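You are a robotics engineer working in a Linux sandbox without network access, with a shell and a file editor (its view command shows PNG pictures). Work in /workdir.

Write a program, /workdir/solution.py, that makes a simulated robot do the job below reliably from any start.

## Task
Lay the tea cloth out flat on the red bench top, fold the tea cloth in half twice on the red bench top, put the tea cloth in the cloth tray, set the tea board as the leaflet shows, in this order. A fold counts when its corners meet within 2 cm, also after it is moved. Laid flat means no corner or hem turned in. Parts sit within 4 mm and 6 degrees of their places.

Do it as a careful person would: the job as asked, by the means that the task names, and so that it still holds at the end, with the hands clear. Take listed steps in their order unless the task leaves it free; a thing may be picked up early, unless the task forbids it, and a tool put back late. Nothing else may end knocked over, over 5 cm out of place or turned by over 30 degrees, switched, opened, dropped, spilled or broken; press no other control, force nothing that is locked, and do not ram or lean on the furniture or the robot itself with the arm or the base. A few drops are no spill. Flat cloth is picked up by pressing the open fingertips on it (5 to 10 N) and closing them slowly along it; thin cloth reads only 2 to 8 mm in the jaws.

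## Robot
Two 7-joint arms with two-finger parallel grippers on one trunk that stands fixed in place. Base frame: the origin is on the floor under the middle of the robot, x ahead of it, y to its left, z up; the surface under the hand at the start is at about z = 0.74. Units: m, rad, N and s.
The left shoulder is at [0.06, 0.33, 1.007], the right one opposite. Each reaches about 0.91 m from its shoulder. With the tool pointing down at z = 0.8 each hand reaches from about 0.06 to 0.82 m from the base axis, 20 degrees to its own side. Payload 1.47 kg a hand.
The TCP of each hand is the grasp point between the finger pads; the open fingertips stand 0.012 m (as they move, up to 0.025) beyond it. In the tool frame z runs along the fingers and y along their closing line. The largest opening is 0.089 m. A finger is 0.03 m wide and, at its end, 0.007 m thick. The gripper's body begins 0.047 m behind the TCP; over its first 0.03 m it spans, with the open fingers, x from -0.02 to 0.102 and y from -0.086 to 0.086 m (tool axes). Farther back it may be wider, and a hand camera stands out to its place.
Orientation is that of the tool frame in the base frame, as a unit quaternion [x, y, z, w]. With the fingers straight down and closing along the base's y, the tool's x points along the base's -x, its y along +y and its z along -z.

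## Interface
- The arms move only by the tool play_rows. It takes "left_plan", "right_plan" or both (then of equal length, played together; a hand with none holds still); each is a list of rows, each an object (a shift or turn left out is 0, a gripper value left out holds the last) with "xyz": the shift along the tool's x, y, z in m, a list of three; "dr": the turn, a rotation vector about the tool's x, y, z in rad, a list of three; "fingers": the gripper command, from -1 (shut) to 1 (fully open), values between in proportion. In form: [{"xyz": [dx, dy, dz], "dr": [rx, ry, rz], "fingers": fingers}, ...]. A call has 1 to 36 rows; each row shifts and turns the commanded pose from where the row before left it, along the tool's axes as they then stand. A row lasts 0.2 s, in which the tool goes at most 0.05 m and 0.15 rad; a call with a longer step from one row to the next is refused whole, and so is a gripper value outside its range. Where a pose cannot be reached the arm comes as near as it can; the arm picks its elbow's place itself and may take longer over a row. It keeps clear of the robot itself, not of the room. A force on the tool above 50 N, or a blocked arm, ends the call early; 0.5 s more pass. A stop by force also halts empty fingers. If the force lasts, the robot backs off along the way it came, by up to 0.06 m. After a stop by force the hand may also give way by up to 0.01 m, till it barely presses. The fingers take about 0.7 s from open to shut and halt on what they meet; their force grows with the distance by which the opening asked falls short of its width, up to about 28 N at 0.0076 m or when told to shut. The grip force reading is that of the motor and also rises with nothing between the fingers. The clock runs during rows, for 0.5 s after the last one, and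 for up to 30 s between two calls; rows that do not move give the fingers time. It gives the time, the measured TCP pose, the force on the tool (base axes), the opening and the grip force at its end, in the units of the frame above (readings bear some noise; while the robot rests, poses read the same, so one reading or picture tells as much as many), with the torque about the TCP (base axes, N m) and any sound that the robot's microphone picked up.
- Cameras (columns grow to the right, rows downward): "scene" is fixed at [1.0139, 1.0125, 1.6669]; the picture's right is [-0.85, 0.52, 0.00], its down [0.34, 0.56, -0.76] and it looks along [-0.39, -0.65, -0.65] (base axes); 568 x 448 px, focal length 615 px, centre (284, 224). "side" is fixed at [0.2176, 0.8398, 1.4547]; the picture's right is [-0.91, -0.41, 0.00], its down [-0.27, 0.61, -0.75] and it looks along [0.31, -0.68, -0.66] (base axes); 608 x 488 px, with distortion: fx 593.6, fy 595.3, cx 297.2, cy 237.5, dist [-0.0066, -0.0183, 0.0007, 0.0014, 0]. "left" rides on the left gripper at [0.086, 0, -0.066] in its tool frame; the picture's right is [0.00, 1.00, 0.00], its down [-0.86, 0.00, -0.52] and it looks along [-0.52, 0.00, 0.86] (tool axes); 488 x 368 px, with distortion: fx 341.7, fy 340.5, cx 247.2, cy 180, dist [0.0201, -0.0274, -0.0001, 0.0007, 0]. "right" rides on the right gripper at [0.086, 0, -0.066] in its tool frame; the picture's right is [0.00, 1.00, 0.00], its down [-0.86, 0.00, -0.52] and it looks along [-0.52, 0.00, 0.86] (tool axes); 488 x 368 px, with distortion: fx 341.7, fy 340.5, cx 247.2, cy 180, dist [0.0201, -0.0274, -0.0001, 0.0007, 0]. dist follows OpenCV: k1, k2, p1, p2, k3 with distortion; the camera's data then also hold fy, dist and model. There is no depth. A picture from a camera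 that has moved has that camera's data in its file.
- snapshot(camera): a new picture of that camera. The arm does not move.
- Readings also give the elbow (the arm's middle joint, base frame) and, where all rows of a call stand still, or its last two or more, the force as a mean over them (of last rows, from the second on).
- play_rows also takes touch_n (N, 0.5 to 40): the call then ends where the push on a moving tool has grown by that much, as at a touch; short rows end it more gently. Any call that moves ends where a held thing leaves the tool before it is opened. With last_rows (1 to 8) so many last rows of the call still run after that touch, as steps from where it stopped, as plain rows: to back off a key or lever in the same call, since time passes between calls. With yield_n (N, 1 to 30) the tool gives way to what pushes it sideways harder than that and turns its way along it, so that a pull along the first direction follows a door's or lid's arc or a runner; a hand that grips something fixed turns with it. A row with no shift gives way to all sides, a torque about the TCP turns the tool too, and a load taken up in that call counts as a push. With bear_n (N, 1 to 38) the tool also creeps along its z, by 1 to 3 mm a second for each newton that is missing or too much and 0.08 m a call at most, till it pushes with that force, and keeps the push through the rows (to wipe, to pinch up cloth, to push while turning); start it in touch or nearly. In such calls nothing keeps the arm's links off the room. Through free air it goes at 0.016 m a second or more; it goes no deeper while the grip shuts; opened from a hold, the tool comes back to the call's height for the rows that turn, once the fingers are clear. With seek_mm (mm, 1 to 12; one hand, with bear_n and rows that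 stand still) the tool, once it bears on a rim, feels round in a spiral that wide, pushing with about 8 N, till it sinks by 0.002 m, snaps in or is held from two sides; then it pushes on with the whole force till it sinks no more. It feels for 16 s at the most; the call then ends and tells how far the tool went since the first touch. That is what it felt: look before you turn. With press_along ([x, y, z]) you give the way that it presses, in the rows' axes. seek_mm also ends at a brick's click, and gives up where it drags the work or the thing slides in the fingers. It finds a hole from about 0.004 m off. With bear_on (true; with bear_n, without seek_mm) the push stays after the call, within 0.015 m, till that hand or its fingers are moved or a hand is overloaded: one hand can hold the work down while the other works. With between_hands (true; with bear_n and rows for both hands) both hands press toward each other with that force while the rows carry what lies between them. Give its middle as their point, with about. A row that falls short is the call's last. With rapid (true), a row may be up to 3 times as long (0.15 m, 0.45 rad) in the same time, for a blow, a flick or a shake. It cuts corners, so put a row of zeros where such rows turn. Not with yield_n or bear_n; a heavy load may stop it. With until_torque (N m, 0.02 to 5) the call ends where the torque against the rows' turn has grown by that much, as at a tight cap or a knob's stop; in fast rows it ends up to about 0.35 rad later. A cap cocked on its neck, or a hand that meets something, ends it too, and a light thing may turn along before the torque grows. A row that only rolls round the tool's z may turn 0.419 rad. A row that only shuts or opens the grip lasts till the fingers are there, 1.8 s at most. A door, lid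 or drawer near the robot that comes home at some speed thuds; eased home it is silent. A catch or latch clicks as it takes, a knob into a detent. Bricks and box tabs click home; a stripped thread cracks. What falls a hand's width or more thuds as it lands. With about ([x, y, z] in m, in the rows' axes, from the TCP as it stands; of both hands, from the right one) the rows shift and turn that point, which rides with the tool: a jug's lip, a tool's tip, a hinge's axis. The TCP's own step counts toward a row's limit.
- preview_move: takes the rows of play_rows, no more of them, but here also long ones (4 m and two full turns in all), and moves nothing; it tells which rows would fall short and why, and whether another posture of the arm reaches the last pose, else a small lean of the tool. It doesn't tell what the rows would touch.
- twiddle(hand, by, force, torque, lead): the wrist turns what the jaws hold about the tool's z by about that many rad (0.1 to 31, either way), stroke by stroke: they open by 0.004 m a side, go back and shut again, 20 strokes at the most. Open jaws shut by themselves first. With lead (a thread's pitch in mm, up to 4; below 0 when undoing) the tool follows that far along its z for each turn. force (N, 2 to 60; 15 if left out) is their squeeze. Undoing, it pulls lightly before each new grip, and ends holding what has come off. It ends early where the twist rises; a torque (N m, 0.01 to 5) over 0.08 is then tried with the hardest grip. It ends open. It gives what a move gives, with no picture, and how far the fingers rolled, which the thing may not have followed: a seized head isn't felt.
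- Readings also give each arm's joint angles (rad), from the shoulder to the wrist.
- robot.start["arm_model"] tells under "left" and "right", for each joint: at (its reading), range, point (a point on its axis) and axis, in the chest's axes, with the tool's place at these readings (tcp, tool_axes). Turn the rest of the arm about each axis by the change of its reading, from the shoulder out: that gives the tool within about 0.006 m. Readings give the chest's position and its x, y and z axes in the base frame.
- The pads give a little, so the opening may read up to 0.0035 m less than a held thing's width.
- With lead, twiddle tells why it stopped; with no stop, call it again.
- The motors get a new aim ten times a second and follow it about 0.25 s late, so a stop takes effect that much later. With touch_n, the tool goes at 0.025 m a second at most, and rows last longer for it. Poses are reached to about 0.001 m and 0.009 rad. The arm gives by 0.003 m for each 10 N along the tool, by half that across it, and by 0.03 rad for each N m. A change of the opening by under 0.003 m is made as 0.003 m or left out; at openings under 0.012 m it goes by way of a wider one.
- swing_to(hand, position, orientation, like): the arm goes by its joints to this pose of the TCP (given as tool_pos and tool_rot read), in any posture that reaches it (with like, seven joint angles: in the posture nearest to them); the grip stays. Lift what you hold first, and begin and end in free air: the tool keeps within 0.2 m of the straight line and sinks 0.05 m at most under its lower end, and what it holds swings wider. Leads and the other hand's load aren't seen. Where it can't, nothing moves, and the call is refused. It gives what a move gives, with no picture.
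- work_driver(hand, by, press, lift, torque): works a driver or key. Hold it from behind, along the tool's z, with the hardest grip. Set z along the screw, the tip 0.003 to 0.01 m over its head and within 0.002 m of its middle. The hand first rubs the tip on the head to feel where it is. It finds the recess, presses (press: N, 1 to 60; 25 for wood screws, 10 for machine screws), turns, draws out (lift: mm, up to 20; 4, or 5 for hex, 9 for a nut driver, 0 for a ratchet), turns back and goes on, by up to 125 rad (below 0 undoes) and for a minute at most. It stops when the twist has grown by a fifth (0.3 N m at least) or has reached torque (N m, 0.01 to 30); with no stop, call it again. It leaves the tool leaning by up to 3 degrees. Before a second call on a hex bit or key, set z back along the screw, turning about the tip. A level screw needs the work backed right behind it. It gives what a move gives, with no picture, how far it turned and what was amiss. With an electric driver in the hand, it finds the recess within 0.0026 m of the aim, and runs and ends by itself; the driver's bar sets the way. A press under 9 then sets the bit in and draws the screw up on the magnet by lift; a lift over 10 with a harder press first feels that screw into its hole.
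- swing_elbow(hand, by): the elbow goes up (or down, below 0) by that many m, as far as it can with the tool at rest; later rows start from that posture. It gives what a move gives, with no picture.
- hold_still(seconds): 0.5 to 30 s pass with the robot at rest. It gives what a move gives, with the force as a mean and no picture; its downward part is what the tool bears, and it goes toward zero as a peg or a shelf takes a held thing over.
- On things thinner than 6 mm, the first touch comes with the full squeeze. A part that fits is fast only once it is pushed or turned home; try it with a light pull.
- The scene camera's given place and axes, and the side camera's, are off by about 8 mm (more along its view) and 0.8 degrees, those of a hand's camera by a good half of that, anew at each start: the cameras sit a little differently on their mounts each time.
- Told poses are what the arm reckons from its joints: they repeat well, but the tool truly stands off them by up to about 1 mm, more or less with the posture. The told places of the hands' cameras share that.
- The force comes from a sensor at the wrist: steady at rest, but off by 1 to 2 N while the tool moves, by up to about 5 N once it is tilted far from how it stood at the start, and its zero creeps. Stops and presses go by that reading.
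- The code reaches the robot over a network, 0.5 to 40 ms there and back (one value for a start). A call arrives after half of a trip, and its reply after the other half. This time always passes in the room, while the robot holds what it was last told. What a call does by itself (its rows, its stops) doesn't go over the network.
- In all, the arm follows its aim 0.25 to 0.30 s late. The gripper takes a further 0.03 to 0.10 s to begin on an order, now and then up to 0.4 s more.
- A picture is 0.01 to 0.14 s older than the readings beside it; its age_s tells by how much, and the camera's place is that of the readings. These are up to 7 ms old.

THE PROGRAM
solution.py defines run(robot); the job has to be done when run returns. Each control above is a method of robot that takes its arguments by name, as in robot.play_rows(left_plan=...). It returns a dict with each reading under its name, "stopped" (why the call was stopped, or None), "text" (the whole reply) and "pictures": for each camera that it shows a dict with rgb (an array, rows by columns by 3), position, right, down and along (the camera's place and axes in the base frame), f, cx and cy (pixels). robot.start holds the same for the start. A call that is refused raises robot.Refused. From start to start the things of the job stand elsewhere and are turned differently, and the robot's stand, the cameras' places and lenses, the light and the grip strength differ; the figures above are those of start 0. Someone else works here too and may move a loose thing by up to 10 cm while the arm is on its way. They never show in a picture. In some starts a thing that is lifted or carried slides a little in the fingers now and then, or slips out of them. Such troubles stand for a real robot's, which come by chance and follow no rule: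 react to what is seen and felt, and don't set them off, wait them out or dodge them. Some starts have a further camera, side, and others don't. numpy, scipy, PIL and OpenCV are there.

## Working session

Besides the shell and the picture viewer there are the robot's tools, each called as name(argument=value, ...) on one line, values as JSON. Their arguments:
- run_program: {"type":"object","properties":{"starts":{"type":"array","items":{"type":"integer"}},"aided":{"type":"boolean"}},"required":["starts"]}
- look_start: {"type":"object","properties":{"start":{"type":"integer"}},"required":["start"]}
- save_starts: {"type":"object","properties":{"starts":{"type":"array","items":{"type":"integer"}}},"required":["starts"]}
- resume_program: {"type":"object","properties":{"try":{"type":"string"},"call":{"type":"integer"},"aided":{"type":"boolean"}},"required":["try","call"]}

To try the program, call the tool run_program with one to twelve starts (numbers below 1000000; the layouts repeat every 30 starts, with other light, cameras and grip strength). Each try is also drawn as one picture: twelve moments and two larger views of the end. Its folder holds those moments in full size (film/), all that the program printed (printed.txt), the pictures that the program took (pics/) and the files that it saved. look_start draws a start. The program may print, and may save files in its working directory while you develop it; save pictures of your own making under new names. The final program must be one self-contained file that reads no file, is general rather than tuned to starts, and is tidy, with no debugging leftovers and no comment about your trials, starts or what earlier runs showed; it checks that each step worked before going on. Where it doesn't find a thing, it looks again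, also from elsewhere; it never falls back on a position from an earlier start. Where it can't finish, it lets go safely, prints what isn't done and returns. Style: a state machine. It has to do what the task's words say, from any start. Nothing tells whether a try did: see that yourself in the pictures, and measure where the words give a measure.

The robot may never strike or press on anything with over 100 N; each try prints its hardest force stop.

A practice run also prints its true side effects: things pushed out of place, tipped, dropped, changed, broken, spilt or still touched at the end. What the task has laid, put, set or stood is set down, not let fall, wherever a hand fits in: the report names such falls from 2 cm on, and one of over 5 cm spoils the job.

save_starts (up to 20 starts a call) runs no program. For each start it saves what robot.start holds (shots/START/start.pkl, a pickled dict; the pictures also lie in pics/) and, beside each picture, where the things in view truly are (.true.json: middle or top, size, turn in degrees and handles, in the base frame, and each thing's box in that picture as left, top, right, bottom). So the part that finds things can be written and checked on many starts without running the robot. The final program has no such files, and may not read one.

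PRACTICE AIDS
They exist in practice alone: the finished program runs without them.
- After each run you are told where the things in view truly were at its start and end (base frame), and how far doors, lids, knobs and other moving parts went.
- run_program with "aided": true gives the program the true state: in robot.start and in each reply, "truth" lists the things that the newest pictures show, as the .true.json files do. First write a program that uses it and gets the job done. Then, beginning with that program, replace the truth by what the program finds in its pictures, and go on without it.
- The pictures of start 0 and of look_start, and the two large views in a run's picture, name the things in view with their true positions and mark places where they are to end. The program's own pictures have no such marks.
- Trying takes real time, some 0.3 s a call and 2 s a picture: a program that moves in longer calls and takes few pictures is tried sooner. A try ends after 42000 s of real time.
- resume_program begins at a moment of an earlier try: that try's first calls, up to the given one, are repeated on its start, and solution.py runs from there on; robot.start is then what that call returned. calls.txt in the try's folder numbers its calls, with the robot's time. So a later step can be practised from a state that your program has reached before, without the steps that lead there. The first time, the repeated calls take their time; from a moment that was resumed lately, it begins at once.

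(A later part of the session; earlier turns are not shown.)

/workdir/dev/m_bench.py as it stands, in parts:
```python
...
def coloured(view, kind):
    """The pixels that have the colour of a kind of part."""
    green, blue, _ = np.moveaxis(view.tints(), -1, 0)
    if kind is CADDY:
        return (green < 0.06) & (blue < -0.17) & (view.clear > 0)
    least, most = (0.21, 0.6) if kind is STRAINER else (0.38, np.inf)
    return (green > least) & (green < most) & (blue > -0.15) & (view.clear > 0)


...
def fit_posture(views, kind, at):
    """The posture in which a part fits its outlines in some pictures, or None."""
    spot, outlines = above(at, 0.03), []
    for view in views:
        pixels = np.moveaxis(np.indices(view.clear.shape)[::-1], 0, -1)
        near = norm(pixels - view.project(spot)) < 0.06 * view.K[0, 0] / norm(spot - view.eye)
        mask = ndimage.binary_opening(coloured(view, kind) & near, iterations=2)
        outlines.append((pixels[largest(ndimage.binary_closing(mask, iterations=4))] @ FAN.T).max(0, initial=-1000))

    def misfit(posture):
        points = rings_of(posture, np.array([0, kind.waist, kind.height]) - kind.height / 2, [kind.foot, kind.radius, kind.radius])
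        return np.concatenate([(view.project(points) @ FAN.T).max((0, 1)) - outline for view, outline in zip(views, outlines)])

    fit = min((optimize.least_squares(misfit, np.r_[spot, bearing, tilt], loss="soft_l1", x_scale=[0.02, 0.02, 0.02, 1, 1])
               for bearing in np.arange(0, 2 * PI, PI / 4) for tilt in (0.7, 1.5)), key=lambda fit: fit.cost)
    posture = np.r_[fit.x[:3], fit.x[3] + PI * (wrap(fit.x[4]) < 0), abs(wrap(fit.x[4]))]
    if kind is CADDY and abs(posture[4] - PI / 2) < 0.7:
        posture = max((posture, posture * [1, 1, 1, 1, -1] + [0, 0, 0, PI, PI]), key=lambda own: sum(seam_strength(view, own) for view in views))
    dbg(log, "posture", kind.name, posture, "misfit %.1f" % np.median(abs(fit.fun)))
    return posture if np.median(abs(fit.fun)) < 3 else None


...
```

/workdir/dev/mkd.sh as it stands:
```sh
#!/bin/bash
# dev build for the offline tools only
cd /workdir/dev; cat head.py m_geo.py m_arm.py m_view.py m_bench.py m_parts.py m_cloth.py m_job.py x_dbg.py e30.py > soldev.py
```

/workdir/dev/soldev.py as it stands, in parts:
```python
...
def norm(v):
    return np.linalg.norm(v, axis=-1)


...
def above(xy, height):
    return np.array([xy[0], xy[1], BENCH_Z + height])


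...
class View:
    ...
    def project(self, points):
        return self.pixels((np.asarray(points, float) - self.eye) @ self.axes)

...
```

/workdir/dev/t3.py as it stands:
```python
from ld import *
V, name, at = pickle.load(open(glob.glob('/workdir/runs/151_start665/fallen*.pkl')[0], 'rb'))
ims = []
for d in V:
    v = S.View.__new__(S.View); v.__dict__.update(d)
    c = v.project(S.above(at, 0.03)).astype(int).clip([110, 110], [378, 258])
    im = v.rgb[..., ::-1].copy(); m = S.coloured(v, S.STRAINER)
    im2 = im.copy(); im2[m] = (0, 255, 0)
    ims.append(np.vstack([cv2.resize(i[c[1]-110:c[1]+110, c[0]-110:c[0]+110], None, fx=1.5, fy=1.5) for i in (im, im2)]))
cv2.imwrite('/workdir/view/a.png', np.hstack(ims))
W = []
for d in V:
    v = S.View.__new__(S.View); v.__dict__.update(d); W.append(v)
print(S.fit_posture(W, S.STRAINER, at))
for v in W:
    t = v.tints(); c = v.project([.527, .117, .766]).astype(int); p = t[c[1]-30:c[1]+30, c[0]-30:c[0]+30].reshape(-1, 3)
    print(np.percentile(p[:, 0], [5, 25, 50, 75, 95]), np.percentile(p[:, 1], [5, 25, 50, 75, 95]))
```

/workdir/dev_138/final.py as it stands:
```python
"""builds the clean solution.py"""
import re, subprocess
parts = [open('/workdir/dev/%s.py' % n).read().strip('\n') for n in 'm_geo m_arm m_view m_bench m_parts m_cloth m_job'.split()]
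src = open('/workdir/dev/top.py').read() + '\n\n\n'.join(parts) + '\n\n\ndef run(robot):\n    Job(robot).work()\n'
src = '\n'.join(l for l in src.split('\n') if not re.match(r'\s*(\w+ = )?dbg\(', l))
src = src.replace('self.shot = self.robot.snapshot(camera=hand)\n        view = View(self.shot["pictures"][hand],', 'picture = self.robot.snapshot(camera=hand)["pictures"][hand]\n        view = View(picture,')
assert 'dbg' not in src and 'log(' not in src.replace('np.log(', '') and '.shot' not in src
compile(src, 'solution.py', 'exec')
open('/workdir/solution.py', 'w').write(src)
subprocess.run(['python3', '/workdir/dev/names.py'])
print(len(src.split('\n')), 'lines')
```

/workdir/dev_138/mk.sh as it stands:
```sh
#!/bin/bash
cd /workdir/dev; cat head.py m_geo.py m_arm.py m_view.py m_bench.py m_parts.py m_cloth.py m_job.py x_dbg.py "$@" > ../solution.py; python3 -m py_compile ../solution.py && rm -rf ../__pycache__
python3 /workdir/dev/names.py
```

```bash
cd /workdir/dev; ./mkd.sh > /dev/null; python3 trayl.py 146 138_start489 | cut -c1-220
```

```text
clock 21:11:36
138_start489 1958 [138. 150. 153. 145.] dent 3.4 gaps [(2.9, np.float64(3.8)), (-1.9, np.float64(19.3)), (-0.3, np.float64(3.9)), (1.3, np.float64(9.5))] diag [209. 205.]
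146_start644 361 [135. 146. 155. 137.] dent 5.1 gaps [(1.6, np.float64(13.7)), (-3.1, np.float64(5.7)), (-1.5, np.float64(7.6)), (0.1, np.float64(3.9))] diag [199. 206.]
146_start645 846 [155. 160. 150. 148.] dent 3.4 gaps [(3.0, np.float64(5.6)), (-1.7, np.float64(7.7)), (-0.1, np.float64(13.3)), (1.4, np.float64(5.1))] diag [217. 216.]
146_start646 354 [143. 154. 146. 147.] dent 5.3 gaps [(3.0, np.float64(5.8)), (-1.7, np.float64(3.9)), (-0.2, np.float64(18.9)), (1.4, np.float64(7.8))] diag [208. 209.]
146_start647 434 [144. 155. 144. 148.] dent 3.7 gaps [(2.2, np.float64(5.7)), (-2.5, np.float64(5.6)), (-1.0, np.float64(26.6)), (0.6, np.float64(3.5))] diag [207. 211.]
146_start648 1105 [145. 144. 141. 141.] dent 1.2 gaps [(3.1, np.float64(5.7)), (-1.7, np.float64(7.4)), (-0.1, np.float64(3.8)), (1.5, np.float64(14.5))] diag [204. 199.]
146_start649 452 [139. 150. 140. 142.] dent 3.9 gaps [(2.8, np.float64(3.8)), (-1.9, np.float64(13.3)), (-0.4, np.float64(5.7)), (1.2, np.float64(4.8))] diag [202. 202.]
146_start650 1044 [141. 150. 142. 141.] dent 2.2 gaps [(2.1, np.float64(3.8)), (-2.7, np.float64(3.8)), (-1.1, np.float64(7.4)), (0.5, np.float64(12.4))] diag [205. 202.]
146_start651 486 [141. 158. 146. 147.] dent 4.7 gaps [(2.9, np.float64(5.7)), (-1.9, np.float64(15.1)), (-0.3, np.float64(5.7)), (1.3, np.float64(17.3))] diag [213. 206.]
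146_start652 354 [143. 146. 139. 139.] dent 2.9 gaps [(2.7, np.float64(7.5)), (-2.0, np.float64(5.7)), (-0.5, np.float64(3.8)), (1.1, np.float64(4.4))] diag [201. 200.]
146_start653 314 [146. 151. 149. 149.] dent 2.1 gaps [(3.0, np.float64(5.8)), (-1.7, np.float64(5.6)), (-0.2, np.float64(5.7)), (1.4, np.float64(3.9))] diag [211. 209.]
146_start654 370 [151. 153. 150. 151.] dent 1.3 gaps [(3.0, np.float64(7.5)), (-1.7, np.float64(5.8)), (-0.2, np.float64(5.7)), (1.4, np.float64(10.9))] diag [215. 213.]
146_start655 343 [145. 152. 148. 147.] dent 2.0 gaps [(2.9, np.float64(3.9)), (-1.8, np.float64(3.9)), (-0.2, np.float64(5.6)), (1.3, np.float64(6.6))] diag [210. 208.]
```

View /workdir/view/a.png

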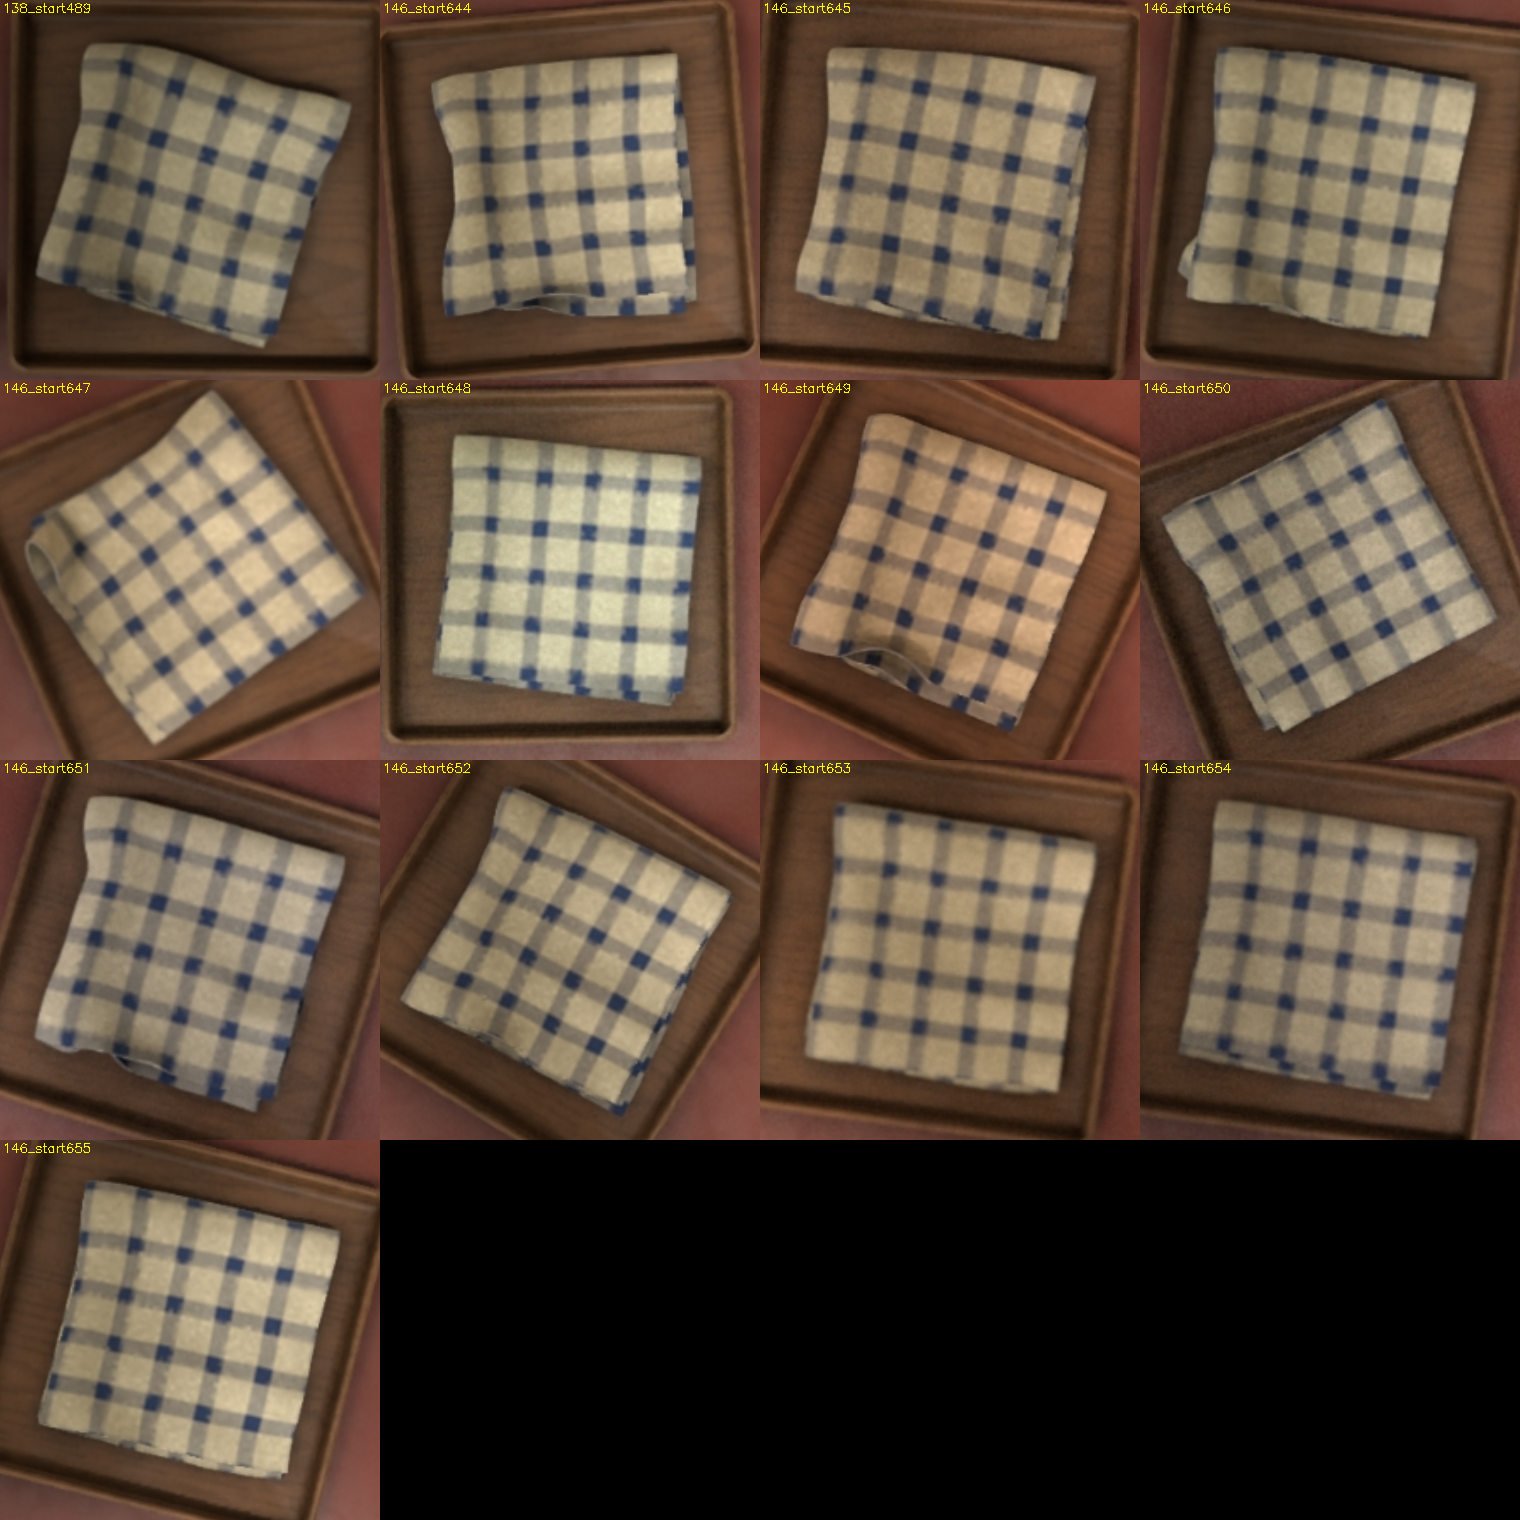

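```bash
cd /workdir/dev; sed -i 's/(0.21, 0.6) if kind is STRAINER/(0.18, 0.6) if kind is STRAINER/; s/np.median(abs(fit.fun)) < 3 else None/np.median(abs(fit.fun)) < 3.5 else None/' m_bench.py; ./mkd.sh >/dev/null; python3 t3.py | sed -n 2p; cat > t5.py <<'EOF'
from ld import *
from supp import load as lv
import json
ims = []
for run, at in (('660', [.474, .053]), ('662', [.478, .484]), ('666', [.558, .196]), ('668', [.522, .169])):
    F = sorted(glob.glob('/workdir/runs/151_start%s/pics/*.json' % run))[-14:]; best = None
    for f in F:
        v = lv(f); p = v.project(S.above(np.array(at), .032))
        if 35 < p[0] < 450 and 35 < p[1] < 260:
            o = S.norm(v.eye[:2] - at)
            if v.eye[2] > 1.2 and (best is None or o > best[0]): best = o, v, p.astype(int)
    _, v, p = best; ims.append(cv2.resize(v.rgb[p[1]-35:p[1]+35, p[0]-35:p[0]+35, ::-1], None, fx=4, fy=4, interpolation=cv2.INTER_CUBIC))
cv2.imwrite('/workdir/view/a.png', np.hstack(ims))
EOF
python3 t5.py
```

```text
posture strainer [.526 .115 .77  1.787 1.429] misfit 2.6
clock 21:13:58
```

View /workdir/view/a.png

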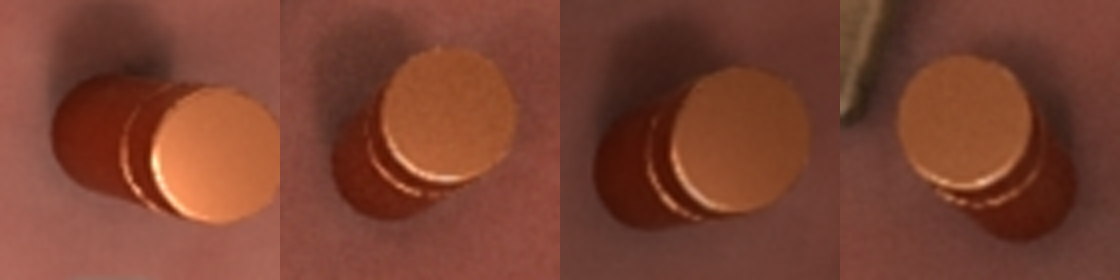

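```bash
cd /workdir; dev/mk.sh e30.py; timeout 400 python3 dev/mock3.py -q 107 2>&1 | tail -8; cd dev; python3 final.py; cd ..; cp solution.py solution_156.py; rm -rf dev_156; mkdir dev_156; cp dev/m_*.py dev/x_dbg.py dev/top.py dev_156/; diff <(cat solution_146.py) solution.py | grep -c '^[<>]'; head -30 solution.py
```

```text
clock 21:14:05
== 107
zone [.525 .   ] near .325 far .76 parts 8
stow q [0 0 0]
   REACH left slide_jaws 0.657 [ 0.801  0.402  0.777  2.092  0.053 -0.039]
107 calls 581 time 1007 cpu 30 Counter({'set_board': 15, 'judge': 8, 'clear': 5, 'scrape': 3, 'smooth': 2, 'wake': 1, 'shake_out': 1, 'tow': 1, 'fold': 1, 'stow': 1, 'judge_tray': 1, 'survey': 1})
2282 lines
193
"""Lays the tea cloth flat, folds it twice, puts it in the tray and sets the tea board.

The program is a state machine (Job). It sees with the two hands' cameras alone; Bench keeps
what they have shown, Parts moves the tea set, and Spreader and Folder handle the cloth.
"""
from collections import Counter, namedtuple
from contextlib import contextmanager, suppress
from itertools import chain, permutations, product

import cv2
import numpy as np
from scipy import ndimage, optimize, spatial
from scipy.spatial.transform import Rotation as Rot

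PI = np.pi
HANDS = ("left", "right")
OTHER = {"left": "right", "right": "left"}
SIDE = {"left": 1.0, "right": -1.0}
SHOULDER = {"left": np.array([0.06, 0.33, 1.007]), "right": np.array([0.06, -0.33, 1.007])}
BENCH_Z = 0.74
OPEN = 0.089
UPPER_ARM, FOREARM = 0.298, 0.351
CAMERA_AT = np.array([0.086, 0.0, -0.066])
CAMERA_AXES = np.array([[0, 1, 0], [-0.855, 0, -0.518], [-0.518, 0, 0.855]]).T
CAMERA_TILT = 0.545
HAND_BALLS = np.array([  # x, y, z in the tool frame and radius
    [0, 0, 0.005, 0.022], [0, 0.03, -0.055, 0.04], [0, -0.03, -0.055, 0.04], [0, 0, -0.11, 0.058],
    [-0.03, 0, -0.11, 0.035], [0.088, 0, -0.072, 0.03], [0, 0, -0.18, 0.05], [0, 0, -0.25, 0.06]])
```

run_program(starts=[686,687,688,689,690,691,692,693,694,695,702,703])

```text
start 686: the program ran to its end; ended at 1500 s after 806 calls; force stops 0; side effects: none; picture: runs/156_start686/film.png
truly, at the start (base frame, m): tea cloth middle [0.506, 0.021, 0.76], its own corners [[0.474, 0.107, 0.746], [0.467, 0.01, 0.741], [0.492, -0.084, 0.741], [0.573, 0.053, 0.741]], 19% lying open; red bench top top [0.675, -0.02, 0.74], turned -90.0 degrees; tray top [0.704, 0.314, 0.745], turned -92.0 degrees; tea board middle [0.396, 0.25, 0.751], turned -81.0 degrees; brewing pot middle [0.436, -0.248, 0.771], turned 36.0 degrees; leaf caddy middle [0.429, -0.158, 0.772], turned 171.0 degrees; tasting cup middle [0.565, -0.183, 0.759], turned 76.0 degrees; tasting cup middle [0.345, -0.409, 0.759], turned 12.0 degrees; tasting cup middle [0.568, -0.253, 0.759], turned 91.0 degrees; tasting cup middle [0.327, -0.133, 0.759], turned 22.0 degrees; tea strainer middle [0.648, -0.229, 0.762], turned 40.0 degrees; pot lid middle [0.525, -0.391, 0.755], turned -57.0 degrees; cloth tray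 middle [0.704, 0.314, 0.749], turned -92.0 degrees
truly, at the end (base frame, m): tea cloth middle [0.703, 0.323, 0.751], its own corners [[0.629, 0.258, 0.749], [0.634, 0.259, 0.751], [0.636, 0.255, 0.751], [0.633, 0.256, 0.746]], 24% lying open; red bench top top [0.675, -0.02, 0.74], turned -90.0 degrees; tray top [0.705, 0.32, 0.745], turned -92.0 degrees; tea board middle [0.391, 0.254, 0.751], turned -83.0 degrees; brewing pot middle [0.422, 0.307, 0.783], turned 88.0 degrees; leaf caddy middle [0.435, 0.211, 0.784], turned -151.0 degrees; tasting cup middle [0.365, 0.154, 0.771], turned 98.0 degrees; tasting cup middle [0.35, 0.281, 0.771], turned 170.0 degrees; tasting cup middle [0.356, 0.218, 0.771], turned 76.0 degrees; tasting cup middle [0.342, 0.344, 0.771], turned 81.0 degrees; tea strainer middle [0.423, 0.306, 0.8], turned 74.0 degrees; pot lid middle [0.423, 0.306, 0.825], turned 19.0 degrees
clear: the grip on the caddy is not right

start 687: the program ran to its end; ended at 1879 s after 991 calls; force stops 0; side effects: none; picture: runs/156_start687/film.png
truly, at the start (base frame, m): tea cloth middle [0.516, 0.282, 0.759], its own corners [[0.504, 0.376, 0.744], [0.46, 0.3, 0.744], [0.454, 0.199, 0.741], [0.634, 0.306, 0.741]], 28% lying open; red bench top top [0.625, 0.28, 0.74], turned -90.0 degrees; tray top [0.606, 0.6, 0.745], turned -94.0 degrees; tea board middle [0.342, 0.6, 0.751], turned -86.0 degrees; brewing pot middle [0.572, -0.035, 0.771], turned -6.0 degrees; leaf caddy middle [0.459, 0.013, 0.772], turned -119.0 degrees; tasting cup middle [0.296, -0.093, 0.759], turned 174.0 degrees; tasting cup middle [0.317, 0.234, 0.759], turned 19.0 degrees; tasting cup middle [0.366, 0.041, 0.759], turned -64.0 degrees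; tasting cup middle [0.283, 0.109, 0.759], turned -162.0 degrees; tea strainer middle [0.472, -0.129, 0.762], turned 133.0 degrees; pot lid middle [0.327, 0.311, 0.755], turned -24.0 degrees; cloth tray middle [0.606, 0.6, 0.749], turned -94.0 degrees; leaflet middle [0.774, 0.197, 0.873], turned -98.0 degrees
truly, at the end (base frame, m): tea cloth middle [0.607, 0.598, 0.75], its own corners [[0.532, 0.535, 0.748], [0.533, 0.534, 0.749], [0.534, 0.533, 0.751], [0.533, 0.535, 0.746]], 25% lying open; red bench top top [0.625, 0.28, 0.74], turned -90.0 degrees; tray top [0.606, 0.608, 0.745], turned -94.0 degrees; tea board middle [0.327, 0.579, 0.751], turned -86.0 degrees; brewing pot middle [0.363, 0.63, 0.783], turned 72.0 degrees; leaf caddy middle [0.369, 0.534, 0.784], turned -43.0 degrees; tasting cup middle [0.295, 0.48, 0.771], turned -69.0 degrees; tasting cup middle [0.284, 0.673, 0.771], turned -178.0 degrees; tasting cup middle [0.291, 0.544, 0.771], turned 45.0 degrees; tasting cup middle [0.288, 0.608, 0.771], turned -54.0 degrees; tea strainer middle [0.362, 0.629, 0.8], turned -135.0 degrees; pot lid middle [0.361, 0.629, 0.825], turned 29.0 degrees; cloth tray middle [0.606, 0.608, 0.749], turned -94.0 degrees
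set_board: the pot does not go into its place
set_board: the pot does not go into its place
set_board: the caddy does not go into its place
set_board: the caddy does not go into its place
set_board: a move was stopped: stopped in row 7 (left hand): the held thing left the tool; the commanded pose is now the measured one

start 688: the program ran to its end; ended at 1394 s after 757 calls; force stops 0; side effects: none; picture: runs/156_start688/film.png
truly, at the start (base frame, m): tea cloth middle [0.562, 0.1, 0.757], its own corners [[0.577, 0.195, 0.743], [0.512, 0.129, 0.741], [0.49, 0.04, 0.741], [0.669, 0.096, 0.741]], 25% lying open; red bench top top [0.675, 0.08, 0.74], turned -90.0 degrees; tray top [0.703, 0.423, 0.745], turned -68.0 degrees; tea board middle [0.369, 0.37, 0.751], turned -89.0 degrees; brewing pot middle [0.55, -0.251, 0.771], turned 57.0 degrees; leaf caddy middle [0.358, 0.108, 0.772], turned 148.0 degrees; tasting cup middle [0.349, -0.052, 0.759], turned 163.0 degrees; tasting cup middle [0.37, -0.362, 0.759], turned 101.0 degrees; tasting cup middle [0.463, -0.113, 0.759], turned -127.0 degrees; tasting cup middle [0.65, -0.141, 0.759], turned -133.0 degrees; tea strainer middle [0.453, -0.296, 0.762], turned -172.0 degrees; pot lid middle [0.394, -0.203, 0.755], turned -98.0 degrees; cloth tray middle [0.703, 0.423, 0.749], turned -68.0 degrees; leaflet middle [0.86, -0.015, 0.873], turned -102.0 degrees
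truly, at the end (base frame, m): tea cloth middle [0.696, 0.423, 0.749], its own corners [[0.605, 0.465, 0.748], [0.607, 0.464, 0.749], [0.607, 0.459, 0.751], [0.607, 0.465, 0.746]], 26% lying open; red bench top top [0.675, 0.08, 0.74], turned -90.0 degrees; tray top [0.703, 0.423, 0.745], turned -68.0 degrees; tea board middle [0.369, 0.37, 0.751], turned -89.0 degrees; brewing pot middle [0.405, 0.419, 0.783], turned 141.0 degrees; leaf caddy middle [0.407, 0.323, 0.784], turned -176.0 degrees; tasting cup middle [0.329, 0.4, 0.771], turned -95.0 degrees; tasting cup middle [0.331, 0.337, 0.771], turned 149.0 degrees; tasting cup middle [0.329, 0.465, 0.771], turned -50.0 degrees; tasting cup middle [0.333, 0.273, 0.771], turned -132.0 degrees; tea strainer middle [0.406, 0.419, 0.8], turned -94.0 degrees; pot lid middle [0.405, 0.418, 0.825], turned -24.0 degrees
set_board: a move was stopped: stopped in row 36 (left hand): the held thing left the tool; the commanded pose is now the measured one

start 689: the program ran to its end; ended at 1290 s after 705 calls; force stops 0; side effects: none; picture: runs/156_start689/film.png
truly, at the start (base frame, m): tea cloth middle [0.496, -0.135, 0.758], its own corners [[0.48, -0.046, 0.75], [0.439, -0.127, 0.745], [0.437, -0.219, 0.741], [0.611, -0.11, 0.741]], 25% lying open; red bench top top [0.675, -0.12, 0.74], turned -90.0 degrees; tray top [0.731, 0.177, 0.745], turned -99.0 degrees; tea board middle [0.399, 0.239, 0.751], turned -94.0 degrees; brewing pot middle [0.512, -0.354, 0.771], turned 55.0 degrees; leaf caddy middle [0.389, -0.379, 0.772], turned -7.0 degrees; tasting cup middle [0.332, 0.011, 0.759], turned 18.0 degrees; tasting cup middle [0.351, -0.623, 0.759], turned 91.0 degrees; tasting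 cup middle [0.369, -0.228, 0.759], turned 51.0 degrees; tasting cup middle [0.382, -0.469, 0.759], turned 95.0 degrees; tea strainer middle [0.65, -0.438, 0.762], turned 83.0 degrees; pot lid middle [0.503, -0.507, 0.755], turned -164.0 degrees; cloth tray middle [0.731, 0.177, 0.749], turned -99.0 degrees
truly, at the end (base frame, m): tea cloth middle [0.732, 0.192, 0.749], its own corners [[0.645, 0.144, 0.748], [0.646, 0.144, 0.75], [0.647, 0.144, 0.751], [0.647, 0.147, 0.746]], 26% lying open; red bench top top [0.675, -0.12, 0.74], turned -90.0 degrees; tray top [0.735, 0.193, 0.745], turned -99.0 degrees; tea board middle [0.399, 0.239, 0.751], turned -94.0 degrees; brewing pot middle [0.441, 0.284, 0.783], turned 128.0 degrees; leaf caddy middle [0.433, 0.189, 0.784], turned 65.0 degrees; tasting cup middle [0.364, 0.274, 0.771], turned 112.0 degrees; tasting cup middle [0.354, 0.146, 0.771], turned 167.0 degrees; tasting cup middle [0.368, 0.337, 0.771], turned 79.0 degrees; tasting cup middle [0.359, 0.21, 0.771], turned 158.0 degrees; tea strainer middle [0.442, 0.284, 0.8], turned 164.0 degrees; pot lid middle [0.442, 0.284, 0.825], turned -68.0 degrees
set_board: the grip on the cup is not right

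start 690: the program ran to its end; ended at 1535 s after 799 calls; force stops 0; side effects: none; picture: runs/156_start690/film.png
truly, at the start (base frame, m): tea cloth middle [0.613, 0.03, 0.757], its own corners [[0.593, 0.125, 0.745], [0.565, 0.027, 0.741], [0.568, -0.066, 0.741], [0.719, 0.053, 0.741]], 29% lying open; red bench top top [0.725, 0.03, 0.74], turned -90.0 degrees; tray top [0.667, 0.33, 0.745], turned -78.0 degrees; tea board middle [0.428, 0.399, 0.751], turned -85.0 degrees; brewing pot middle [0.789, -0.32, 0.771], turned -50.0 degrees; leaf caddy middle [0.468, -0.125, 0.772], turned -96.0 degrees; tasting cup middle [0.495, -0.243, 0.759], turned -28.0 degrees; tasting cup middle [0.338, -0.113, 0.759], turned 161.0 degrees; tasting cup middle [0.583, -0.18, 0.759], turned -25.0 degrees; tasting cup middle [0.595, -0.495, 0.759], turned -45.0 degrees; tea strainer middle [0.736, -0.121, 0.762], turned 23.0 degrees; pot lid middle [0.415, -0.363, 0.755], turned -73.0 degrees; cloth tray middle [0.667, 0.33, 0.749], turned -78.0 degrees
truly, at the end (base frame, m): tea cloth middle [0.694, 0.34, 0.749], its own corners [[0.604, 0.386, 0.749], [0.609, 0.371, 0.751], [0.603, 0.384, 0.746], [0.604, 0.382, 0.748]], 25% lying open; red bench top top [0.725, 0.03, 0.74], turned -90.0 degrees; tray top [0.683, 0.334, 0.745], turned -78.0 degrees; tea board middle [0.428, 0.399, 0.751], turned -85.0 degrees; brewing pot middle [0.462, 0.451, 0.783], turned 33.0 degrees; leaf caddy middle [0.47, 0.354, 0.784], turned -39.0 degrees; tasting cup middle [0.388, 0.428, 0.771], turned 87.0 degrees; tasting cup middle [0.382, 0.491, 0.771], turned -118.0 degrees; tasting cup middle [0.393, 0.364, 0.771], turned -4.0 degrees; tasting cup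 middle [0.398, 0.301, 0.771], turned 13.0 degrees; tea strainer middle [0.462, 0.45, 0.8], turned 61.0 degrees; pot lid middle [0.463, 0.45, 0.825], turned 29.0 degrees

start 691: the program ran to its end; ended at 8975 s after 4850 calls; force stops 1, the hardest at 50 N; side effects: none; picture: runs/156_start691/film.png
truly, at the start (base frame, m): tea cloth middle [0.559, 0.227, 0.76], its own corners [[0.513, 0.313, 0.742], [0.502, 0.216, 0.742], [0.499, 0.16, 0.741], [0.644, 0.213, 0.741]], 24% lying open; red bench top top [0.675, 0.28, 0.74], turned -90.0 degrees; tray top [0.628, 0.624, 0.745], turned -96.0 degrees; tea board middle [0.4, 0.598, 0.751], turned -91.0 degrees; brewing pot middle [0.352, 0.044, 0.771], turned -131.0 degrees; leaf caddy middle [0.545, 0.119, 0.772], turned 142.0 degrees; tasting cup middle [0.385, 0.386, 0.759], turned 25.0 degrees; tasting cup middle [0.429, -0.111, 0.759], turned -3.0 degrees; tasting cup middle [0.518, -0.26, 0.759], turned 180.0 degrees; tasting cup middle [0.628, -0.046, 0.759], turned -149.0 degrees; tea strainer middle [0.575, 0.03, 0.762], turned 90.0 degrees; pot lid middle [0.382, 0.156, 0.755], turned -10.0 degrees; cloth tray middle [0.628, 0.624, 0.749], turned -96.0 degrees
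truly, at the end (base frame, m): tea cloth middle [0.633, 0.614, 0.752], its own corners [[0.552, 0.564, 0.751], [0.566, 0.579, 0.75], [0.546, 0.572, 0.748], [0.55, 0.56, 0.746]], 24% lying open; red bench top top [0.675, 0.28, 0.74], turned -90.0 degrees; tray top [0.639, 0.626, 0.745], turned -96.0 degrees; tea board middle [0.448, 0.559, 0.751], turned -98.0 degrees; brewing pot middle [0.561, 0.583, 0.78], turned -121.0 degrees; leaf caddy middle [0.448, 0.743, 0.772], turned -153.0 degrees; tasting cup middle [0.385, 0.386, 0.759], turned 25.0 degrees; tasting cup middle [0.686, -0.279, 0.759], turned -30.0 degrees; tasting cup middle [0.585, -0.279, 0.759], turned 178.0 degrees; tasting cup middle [0.38, 0.281, 0.759], turned -123.0 degrees; tea strainer middle [0.585, 0.572, 0.778], turned -125.0 degrees; pot lid middle [0.613, 0.551, 0.766], turned 82.0 degrees; cloth tray middle [0.639, 0.626, 0.749], turned -96.0 degrees
clear: a move was stopped: stopped in row 6 (left hand): the held thing left the tool; the commanded pose is now the measured one
fold: the short side was not taken whole
lay_anew: a move was stopped: stopped in row 25 (left hand): the held thing left the tool; the commanded pose is now the measured one
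fold: the folds are not clean
set_board: a move was stopped: stopped in row 6 (left hand): the held thing left the tool; the commanded pose is now the measured one
set_board: the caddy does not go into its place
set_board: the lid is not in its place
set_board: the strainer is not in its place
set_board: the pot is not in its place
set_board: the pot is not in view
set_board: the pot is not in view
set_board: the pot is not in view
set_board: the pot is not in view
set_board: the pot is not in view
set_board: the pot is not in view
set_board: the pot is not in view
set_board: the pot is not in view
set_board: the pot is not in view
set_board: the pot is not in view
set_board: the pot is not in view
set_board: the pot is not in view
set_board: the pot is not in view
set_board: the pot is not in view
set_board: the pot is not in view
set_board: the pot is not in view
set_board: the pot is not in view
set_board: the pot is not in view
set_board: the pot is not in view
set_board: the pot is not in view
set_board: the pot is not in view
set_board: the pot is not in view
set_board: the pot is not in view
set_board: the pot is not in view
set_board: the pot is not in view
set_board: the pot is not in view
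set_board: the pot is not in view
set_board: the pot is not in view
set_board: the pot is not in view
Not done: set the tea board

start 692: the program ran to its end; ended at 7788 s after 3247 calls; force stops 0; side effects: none; picture: runs/156_start692/film.png
truly, at the start (base frame, m): tea cloth middle [0.424, 0.334, 0.759], its own corners [[0.407, 0.413, 0.743], [0.387, 0.328, 0.741], [0.393, 0.232, 0.741], [0.518, 0.34, 0.741]], 22% lying open; red bench top top [0.575, 0.28, 0.74], turned -90.0 degrees; tray top [0.554, 0.641, 0.745], turned -116.0 degrees; tea board middle [0.299, 0.61, 0.751], turned -94.0 degrees; brewing pot middle [0.317, 0.136, 0.771], turned -165.0 degrees; leaf caddy middle [0.346, -0.098, 0.772], turned -159.0 degrees; tasting cup middle [0.232, 0.026, 0.759], turned -165.0 degrees; tasting cup middle [0.417, 0.095, 0.759], turned 100.0 degrees; tasting cup middle [0.251, -0.13, 0.759], turned 33.0 degrees; tasting cup middle [0.302, 0.021, 0.759], turned -10.0 degrees; tea strainer middle [0.578, -0.057, 0.762], turned 58.0 degrees; pot lid middle [0.278, 0.4, 0.755], turned -163.0 degrees; cloth tray middle [0.554, 0.641, 0.749], turned -116.0 degrees
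truly, at the end (base frame, m): tea cloth middle [0.425, -0.009, 0.742], its own corners [[0.275, -0.147, 0.741], [0.306, 0.123, 0.744], [0.576, 0.126, 0.751], [0.541, -0.131, 0.745]], 97% lying open; red bench top top [0.575, 0.28, 0.74], turned -90.0 degrees; tray top [0.554, 0.641, 0.745], turned -116.0 degrees; tea board middle [0.299, 0.61, 0.751], turned -94.0 degrees; brewing pot middle [0.3, 0.32, 0.771], turned -157.0 degrees; leaf caddy middle [0.58, -0.28, 0.772], turned 168.0 degrees; tasting cup middle [0.239, 0.28, 0.759], turned -119.0 degrees; tasting cup middle [0.301, 0.82, 0.759], turned -159.0 degrees; tasting cup middle [0.259, -0.281, 0.759], turned 29.0 degrees; tasting cup middle [0.401, 0.799, 0.759], turned 94.0 degrees; tea strainer middle [0.682, -0.29, 0.762], turned 25.0 degrees; pot lid middle [0.278, 0.4, 0.755], turned -163.0 degrees; cloth tray middle [0.554, 0.641, 0.749], turned -116.0 degrees
lay_anew: the pinch holds no cloth
lay_anew: the pinch holds no cloth
Not done: lay the cloth flat, fold the cloth twice, put the cloth in the tray, set the tea board

start 693: the program ran to its end; ended at 7051 s after 2938 calls; force stops 0; side effects: none; picture: runs/156_start693/film.png
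truly, at the start (base frame, m): tea cloth middle [0.581, 0.277, 0.766], its own corners [[0.568, 0.375, 0.744], [0.535, 0.293, 0.751], [0.517, 0.187, 0.741], [0.652, 0.271, 0.741]], 21% lying open; red bench top top [0.675, 0.28, 0.74], turned -90.0 degrees; tray top [0.723, 0.614, 0.745], turned -78.0 degrees; tea board middle [0.407, 0.604, 0.751], turned -90.0 degrees; brewing pot middle [0.487, 0.114, 0.771], turned -87.0 degrees; leaf caddy middle [0.696, -0.099, 0.772], turned -10.0 degrees; tasting cup middle [0.35, -0.161, 0.759], turned -19.0 degrees; tasting cup middle [0.388, -0.045, 0.759], turned 15.0 degrees; tasting cup middle [0.557, -0.007, 0.759], turned 154.0 degrees; tasting cup middle [0.513, -0.114, 0.759], turned -148.0 degrees; tea strainer middle [0.603, -0.194, 0.762], turned 83.0 degrees; pot lid middle [0.392, 0.145, 0.755], turned -109.0 degrees
truly, at the end (base frame, m): tea cloth middle [0.725, 0.618, 0.75], its own corners [[0.641, 0.668, 0.76], [0.649, 0.679, 0.746], [0.649, 0.677, 0.747], [0.654, 0.663, 0.755]], 26% lying open; red bench top top [0.675, 0.28, 0.74], turned -90.0 degrees; tray top [0.724, 0.614, 0.745], turned -78.0 degrees; tea board middle [0.407, 0.604, 0.751], turned -90.0 degrees; brewing pot middle [0.446, 0.652, 0.783], turned -42.0 degrees; leaf caddy middle [0.445, 0.555, 0.784], turned 66.0 degrees; tasting cup middle [0.37, 0.636, 0.771], turned 83.0 degrees; tasting cup middle [0.369, 0.508, 0.771], turned 83.0 degrees; tasting cup middle [0.37, 0.7, 0.771], turned -146.0 degrees; tasting cup middle [0.369, 0.572, 0.771], turned -44.0 degrees; tea strainer middle [0.446, 0.652, 0.8], turned 178.0 degrees; pot lid middle [0.446, 0.652, 0.825], turned -39.0 degrees
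scrape: the left hand fell short
lay_anew: the pinch holds no cloth
scrape: the left hand fell short
draw_hem: a move was stopped: stopped in row 3 (right hand): the arm was blocked; the commanded pose is now the measured one

start 694: the program ran to its end; ended at 1329 s after 704 calls; force stops 0; side effects: none; picture: runs/156_start694/film.png
truly, at the start (base frame, m): tea cloth middle [0.512, -0.081, 0.756], its own corners [[0.51, 0.021, 0.741], [0.454, -0.047, 0.744], [0.437, -0.14, 0.741], [0.605, -0.126, 0.741]], 27% lying open; red bench top top [0.625, -0.07, 0.74], turned -90.0 degrees; tray top [0.699, 0.259, 0.745], turned -92.0 degrees; tea board middle [0.334, 0.207, 0.751], turned 79.0 degrees; brewing pot middle [0.441, -0.252, 0.771], turned -2.0 degrees; leaf caddy middle [0.265, -0.307, 0.772], turned -83.0 degrees; tasting cup middle [0.608, -0.369, 0.759], turned 133.0 degrees; tasting cup middle [0.276, -0.528, 0.759], turned 102.0 degrees; tasting cup middle [0.648, -0.234, 0.759], turned 61.0 degrees; tasting cup middle [0.465, -0.417, 0.759], turned -126.0 degrees; tea strainer middle [0.348, -0.268, 0.762], turned -31.0 degrees; pot lid middle [0.578, -0.532, 0.755], turned 126.0 degrees
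truly, at the end (base frame, m): tea cloth middle [0.698, 0.274, 0.75], its own corners [[0.614, 0.222, 0.748], [0.61, 0.227, 0.748], [0.616, 0.222, 0.751], [0.616, 0.223, 0.746]], 26% lying open; red bench top top [0.625, -0.07, 0.74], turned -90.0 degrees; tray top [0.701, 0.274, 0.745], turned -92.0 degrees; tea board middle [0.334, 0.206, 0.751], turned 79.0 degrees; brewing pot middle [0.288, 0.166, 0.783], turned 25.0 degrees; leaf caddy middle [0.305, 0.26, 0.784], turned -28.0 degrees; tasting cup middle [0.365, 0.168, 0.771], turned 167.0 degrees; tasting cup middle [0.389, 0.293, 0.771], turned 177.0 degrees; tasting cup middle [0.352, 0.104, 0.771], turned 86.0 degrees; tasting cup middle [0.377, 0.23, 0.771], turned -76.0 degrees; tea strainer middle [0.288, 0.165, 0.8], turned -94.0 degrees; pot lid middle [0.288, 0.165, 0.825], turned -168.0 degrees
set_board: the caddy does not go into its place

start 695: the program ran to its end; ended at 1976 s after 1066 calls; force stops 0; side effects: none; picture: runs/156_start695/film.png
truly, at the start (base frame, m): tea cloth middle [0.573, 0.291, 0.756], its own corners [[0.555, 0.385, 0.747], [0.529, 0.293, 0.741], [0.51, 0.202, 0.741], [0.673, 0.295, 0.741]], 30% lying open; red bench top top [0.675, 0.28, 0.74], turned -90.0 degrees; tray top [0.64, 0.519, 0.745], turned -81.0 degrees; tea board middle [0.405, 0.591, 0.751], turned -94.0 degrees; brewing pot middle [0.52, 0.038, 0.771], turned -34.0 degrees; leaf caddy middle [0.507, -0.207, 0.772], turned -29.0 degrees; tasting cup middle [0.378, 0.143, 0.759], turned 106.0 degrees; tasting cup middle [0.688, 0.05, 0.759], turned -54.0 degrees; tasting cup middle [0.392, -0.092, 0.759], turned -167.0 degrees; tasting cup middle [0.519, -0.049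, 0.759], turned -100.0 degrees; tea strainer middle [0.646, -0.054, 0.762], turned -55.0 degrees; pot lid middle [0.642, 0.194, 0.755], turned -4.0 degrees; cloth tray middle [0.64, 0.519, 0.749], turned -81.0 degrees
truly, at the end (base frame, m): tea cloth middle [0.636, 0.522, 0.75], its own corners [[0.577, 0.446, 0.746], [0.569, 0.447, 0.748], [0.569, 0.45, 0.75], [0.589, 0.462, 0.747]], 26% lying open; red bench top top [0.675, 0.28, 0.74], turned -90.0 degrees; tray top [0.638, 0.529, 0.745], turned -81.0 degrees; tea board middle [0.399, 0.572, 0.751], turned -90.0 degrees; brewing pot middle [0.437, 0.621, 0.783], turned 40.0 degrees; leaf caddy middle [0.437, 0.526, 0.784], turned 60.0 degrees; tasting cup middle [0.362, 0.669, 0.771], turned 170.0 degrees; tasting cup middle [0.362, 0.604, 0.771], turned 8.0 degrees; tasting cup middle [0.361, 0.539, 0.771], turned -82.0 degrees; tasting cup middle [0.361, 0.477, 0.771], turned -10.0 degrees; tea strainer middle [0.438, 0.622, 0.8], turned 18.0 degrees; pot lid middle [0.438, 0.623, 0.825], turned 116.0 degrees; cloth tray middle [0.638, 0.529, 0.749], turned -81.0 degrees
set_board: the grip on the strainer is not right
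set_board: a move was stopped: stopped in row 14 (left hand): the held thing left the tool; the commanded pose is now the measured one
set_board: the cup does not go into its place
set_board: the cup does not go into its place

start 702: the program ran to its end; ended at 1250 s after 656 calls; force stops 0; side effects: none; picture: runs/156_start702/film.png
truly, at the start (base frame, m): tea cloth middle [0.553, 0.324, 0.758], its own corners [[0.533, 0.417, 0.743], [0.497, 0.333, 0.741], [0.488, 0.249, 0.741], [0.655, 0.351, 0.741]], 28% lying open; red bench top top [0.675, 0.28, 0.74], turned -90.0 degrees; tray top [0.662, 0.624, 0.745], turned -60.0 degrees; tea board middle [0.384, 0.574, 0.751], turned -97.0 degrees; brewing pot middle [0.589, -0.127, 0.771], turned -39.0 degrees; leaf caddy middle [0.372, 0.29, 0.772], turned 89.0 degrees; tasting cup middle [0.545, -0.236, 0.759], turned -100.0 degrees; tasting cup middle [0.432, 0.162, 0.759], turned 61.0 degrees; tasting cup middle [0.473, -0.131, 0.759], turned -133.0 degrees; tasting cup middle [0.335, 0.148, 0.759], turned 1.0 degrees; tea strainer middle [0.596, 0.093, 0.762], turned -179.0 degrees; pot lid middle [0.495, -0.007, 0.755], turned -23.0 degrees; leaflet middle [0.818, 0.13, 0.873], turned -74.0 degrees; cloth tray middle [0.662, 0.624, 0.749], turned -60.0 degrees
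truly, at the end (base frame, m): tea cloth middle [0.65, 0.621, 0.75], its own corners [[0.555, 0.645, 0.748], [0.554, 0.647, 0.749], [0.555, 0.642, 0.751], [0.556, 0.646, 0.746]], 26% lying open; red bench top top [0.675, 0.28, 0.74], turned -90.0 degrees; tray top [0.662, 0.624, 0.745], turned -60.0 degrees; tea board middle [0.384, 0.574, 0.751], turned -97.0 degrees; brewing pot middle [0.428, 0.616, 0.783], turned 43.0 degrees; leaf caddy middle [0.415, 0.521, 0.784], turned 127.0 degrees; tasting cup middle [0.342, 0.546, 0.771], turned 14.0 degrees; tasting cup middle [0.357, 0.673, 0.771], turned 134.0 degrees; tasting cup middle [0.334, 0.483, 0.771], turned -44.0 degrees; tasting cup middle [0.351, 0.611, 0.771], turned 80.0 degrees; tea strainer middle [0.429, 0.618, 0.8], turned -114.0 degrees; pot lid middle [0.428, 0.618, 0.825], turned 54.0 degrees; cloth tray middle [0.662, 0.624, 0.749], turned -60.0 degrees

start 703: the program ran to its end; ended at 2095 s after 1134 calls; force stops 0; side effects: none; picture: runs/156_start703/film.png
truly, at the start (base frame, m): tea cloth middle [0.564, 0.229, 0.761], its own corners [[0.541, 0.318, 0.745], [0.512, 0.222, 0.741], [0.513, 0.144, 0.741], [0.665, 0.235, 0.741]], 24% lying open; red bench top top [0.675, 0.18, 0.74], turned -90.0 degrees; tray top [0.665, 0.487, 0.745], turned -110.0 degrees; tea board middle [0.383, 0.517, 0.751], turned -97.0 degrees; brewing pot middle [0.597, -0.224, 0.771], turned 108.0 degrees; leaf caddy middle [0.502, -0.236, 0.772], turned 156.0 degrees; tasting cup middle [0.384, -0.251, 0.759], turned 108.0 degrees; tasting cup middle [0.385, 0.134, 0.759], turned 40.0 degrees; tasting cup middle [0.623, -0.047, 0.759], turned 145.0 degrees; tasting cup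 middle [0.391, -0.031, 0.759], turned -81.0 degrees; tea strainer middle [0.49, -0.115, 0.762], turned 145.0 degrees; pot lid middle [0.386, -0.117, 0.755], turned 97.0 degrees; leaflet middle [0.825, -0.027, 0.873], turned -103.0 degrees; cloth tray middle [0.665, 0.487, 0.749], turned -110.0 degrees
truly, at the end (base frame, m): tea cloth middle [0.674, 0.496, 0.75], its own corners [[0.589, 0.446, 0.751], [0.597, 0.447, 0.754], [0.59, 0.444, 0.746], [0.591, 0.445, 0.748]], 24% lying open; red bench top top [0.675, 0.18, 0.74], turned -90.0 degrees; tray top [0.668, 0.496, 0.745], turned -109.0 degrees; tea board middle [0.394, 0.507, 0.751], turned -90.0 degrees; brewing pot middle [0.432, 0.556, 0.783], turned -175.0 degrees; leaf caddy middle [0.431, 0.459, 0.784], turned -113.0 degrees; tasting cup middle [0.355, 0.412, 0.771], turned -129.0 degrees; tasting cup middle [0.355, 0.474, 0.771], turned 132.0 degrees; tasting cup middle [0.356, 0.604, 0.771], turned -152.0 degrees; tasting cup middle [0.356, 0.54, 0.771], turned 8.0 degrees; tea strainer middle [0.432, 0.556, 0.8], turned -129.0 degrees; pot lid middle [0.432, 0.555, 0.825], turned -174.0 degrees; cloth tray middle [0.668, 0.496, 0.749], turned -109.0 degrees
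set_board: a move was stopped: stopped in row 20 (left hand): the held thing left the tool; the commanded pose is now the measured one
set_board: the lid does not go into its place
set_board: the cup does not go into its place
set_board: the caddy is not in its place
```

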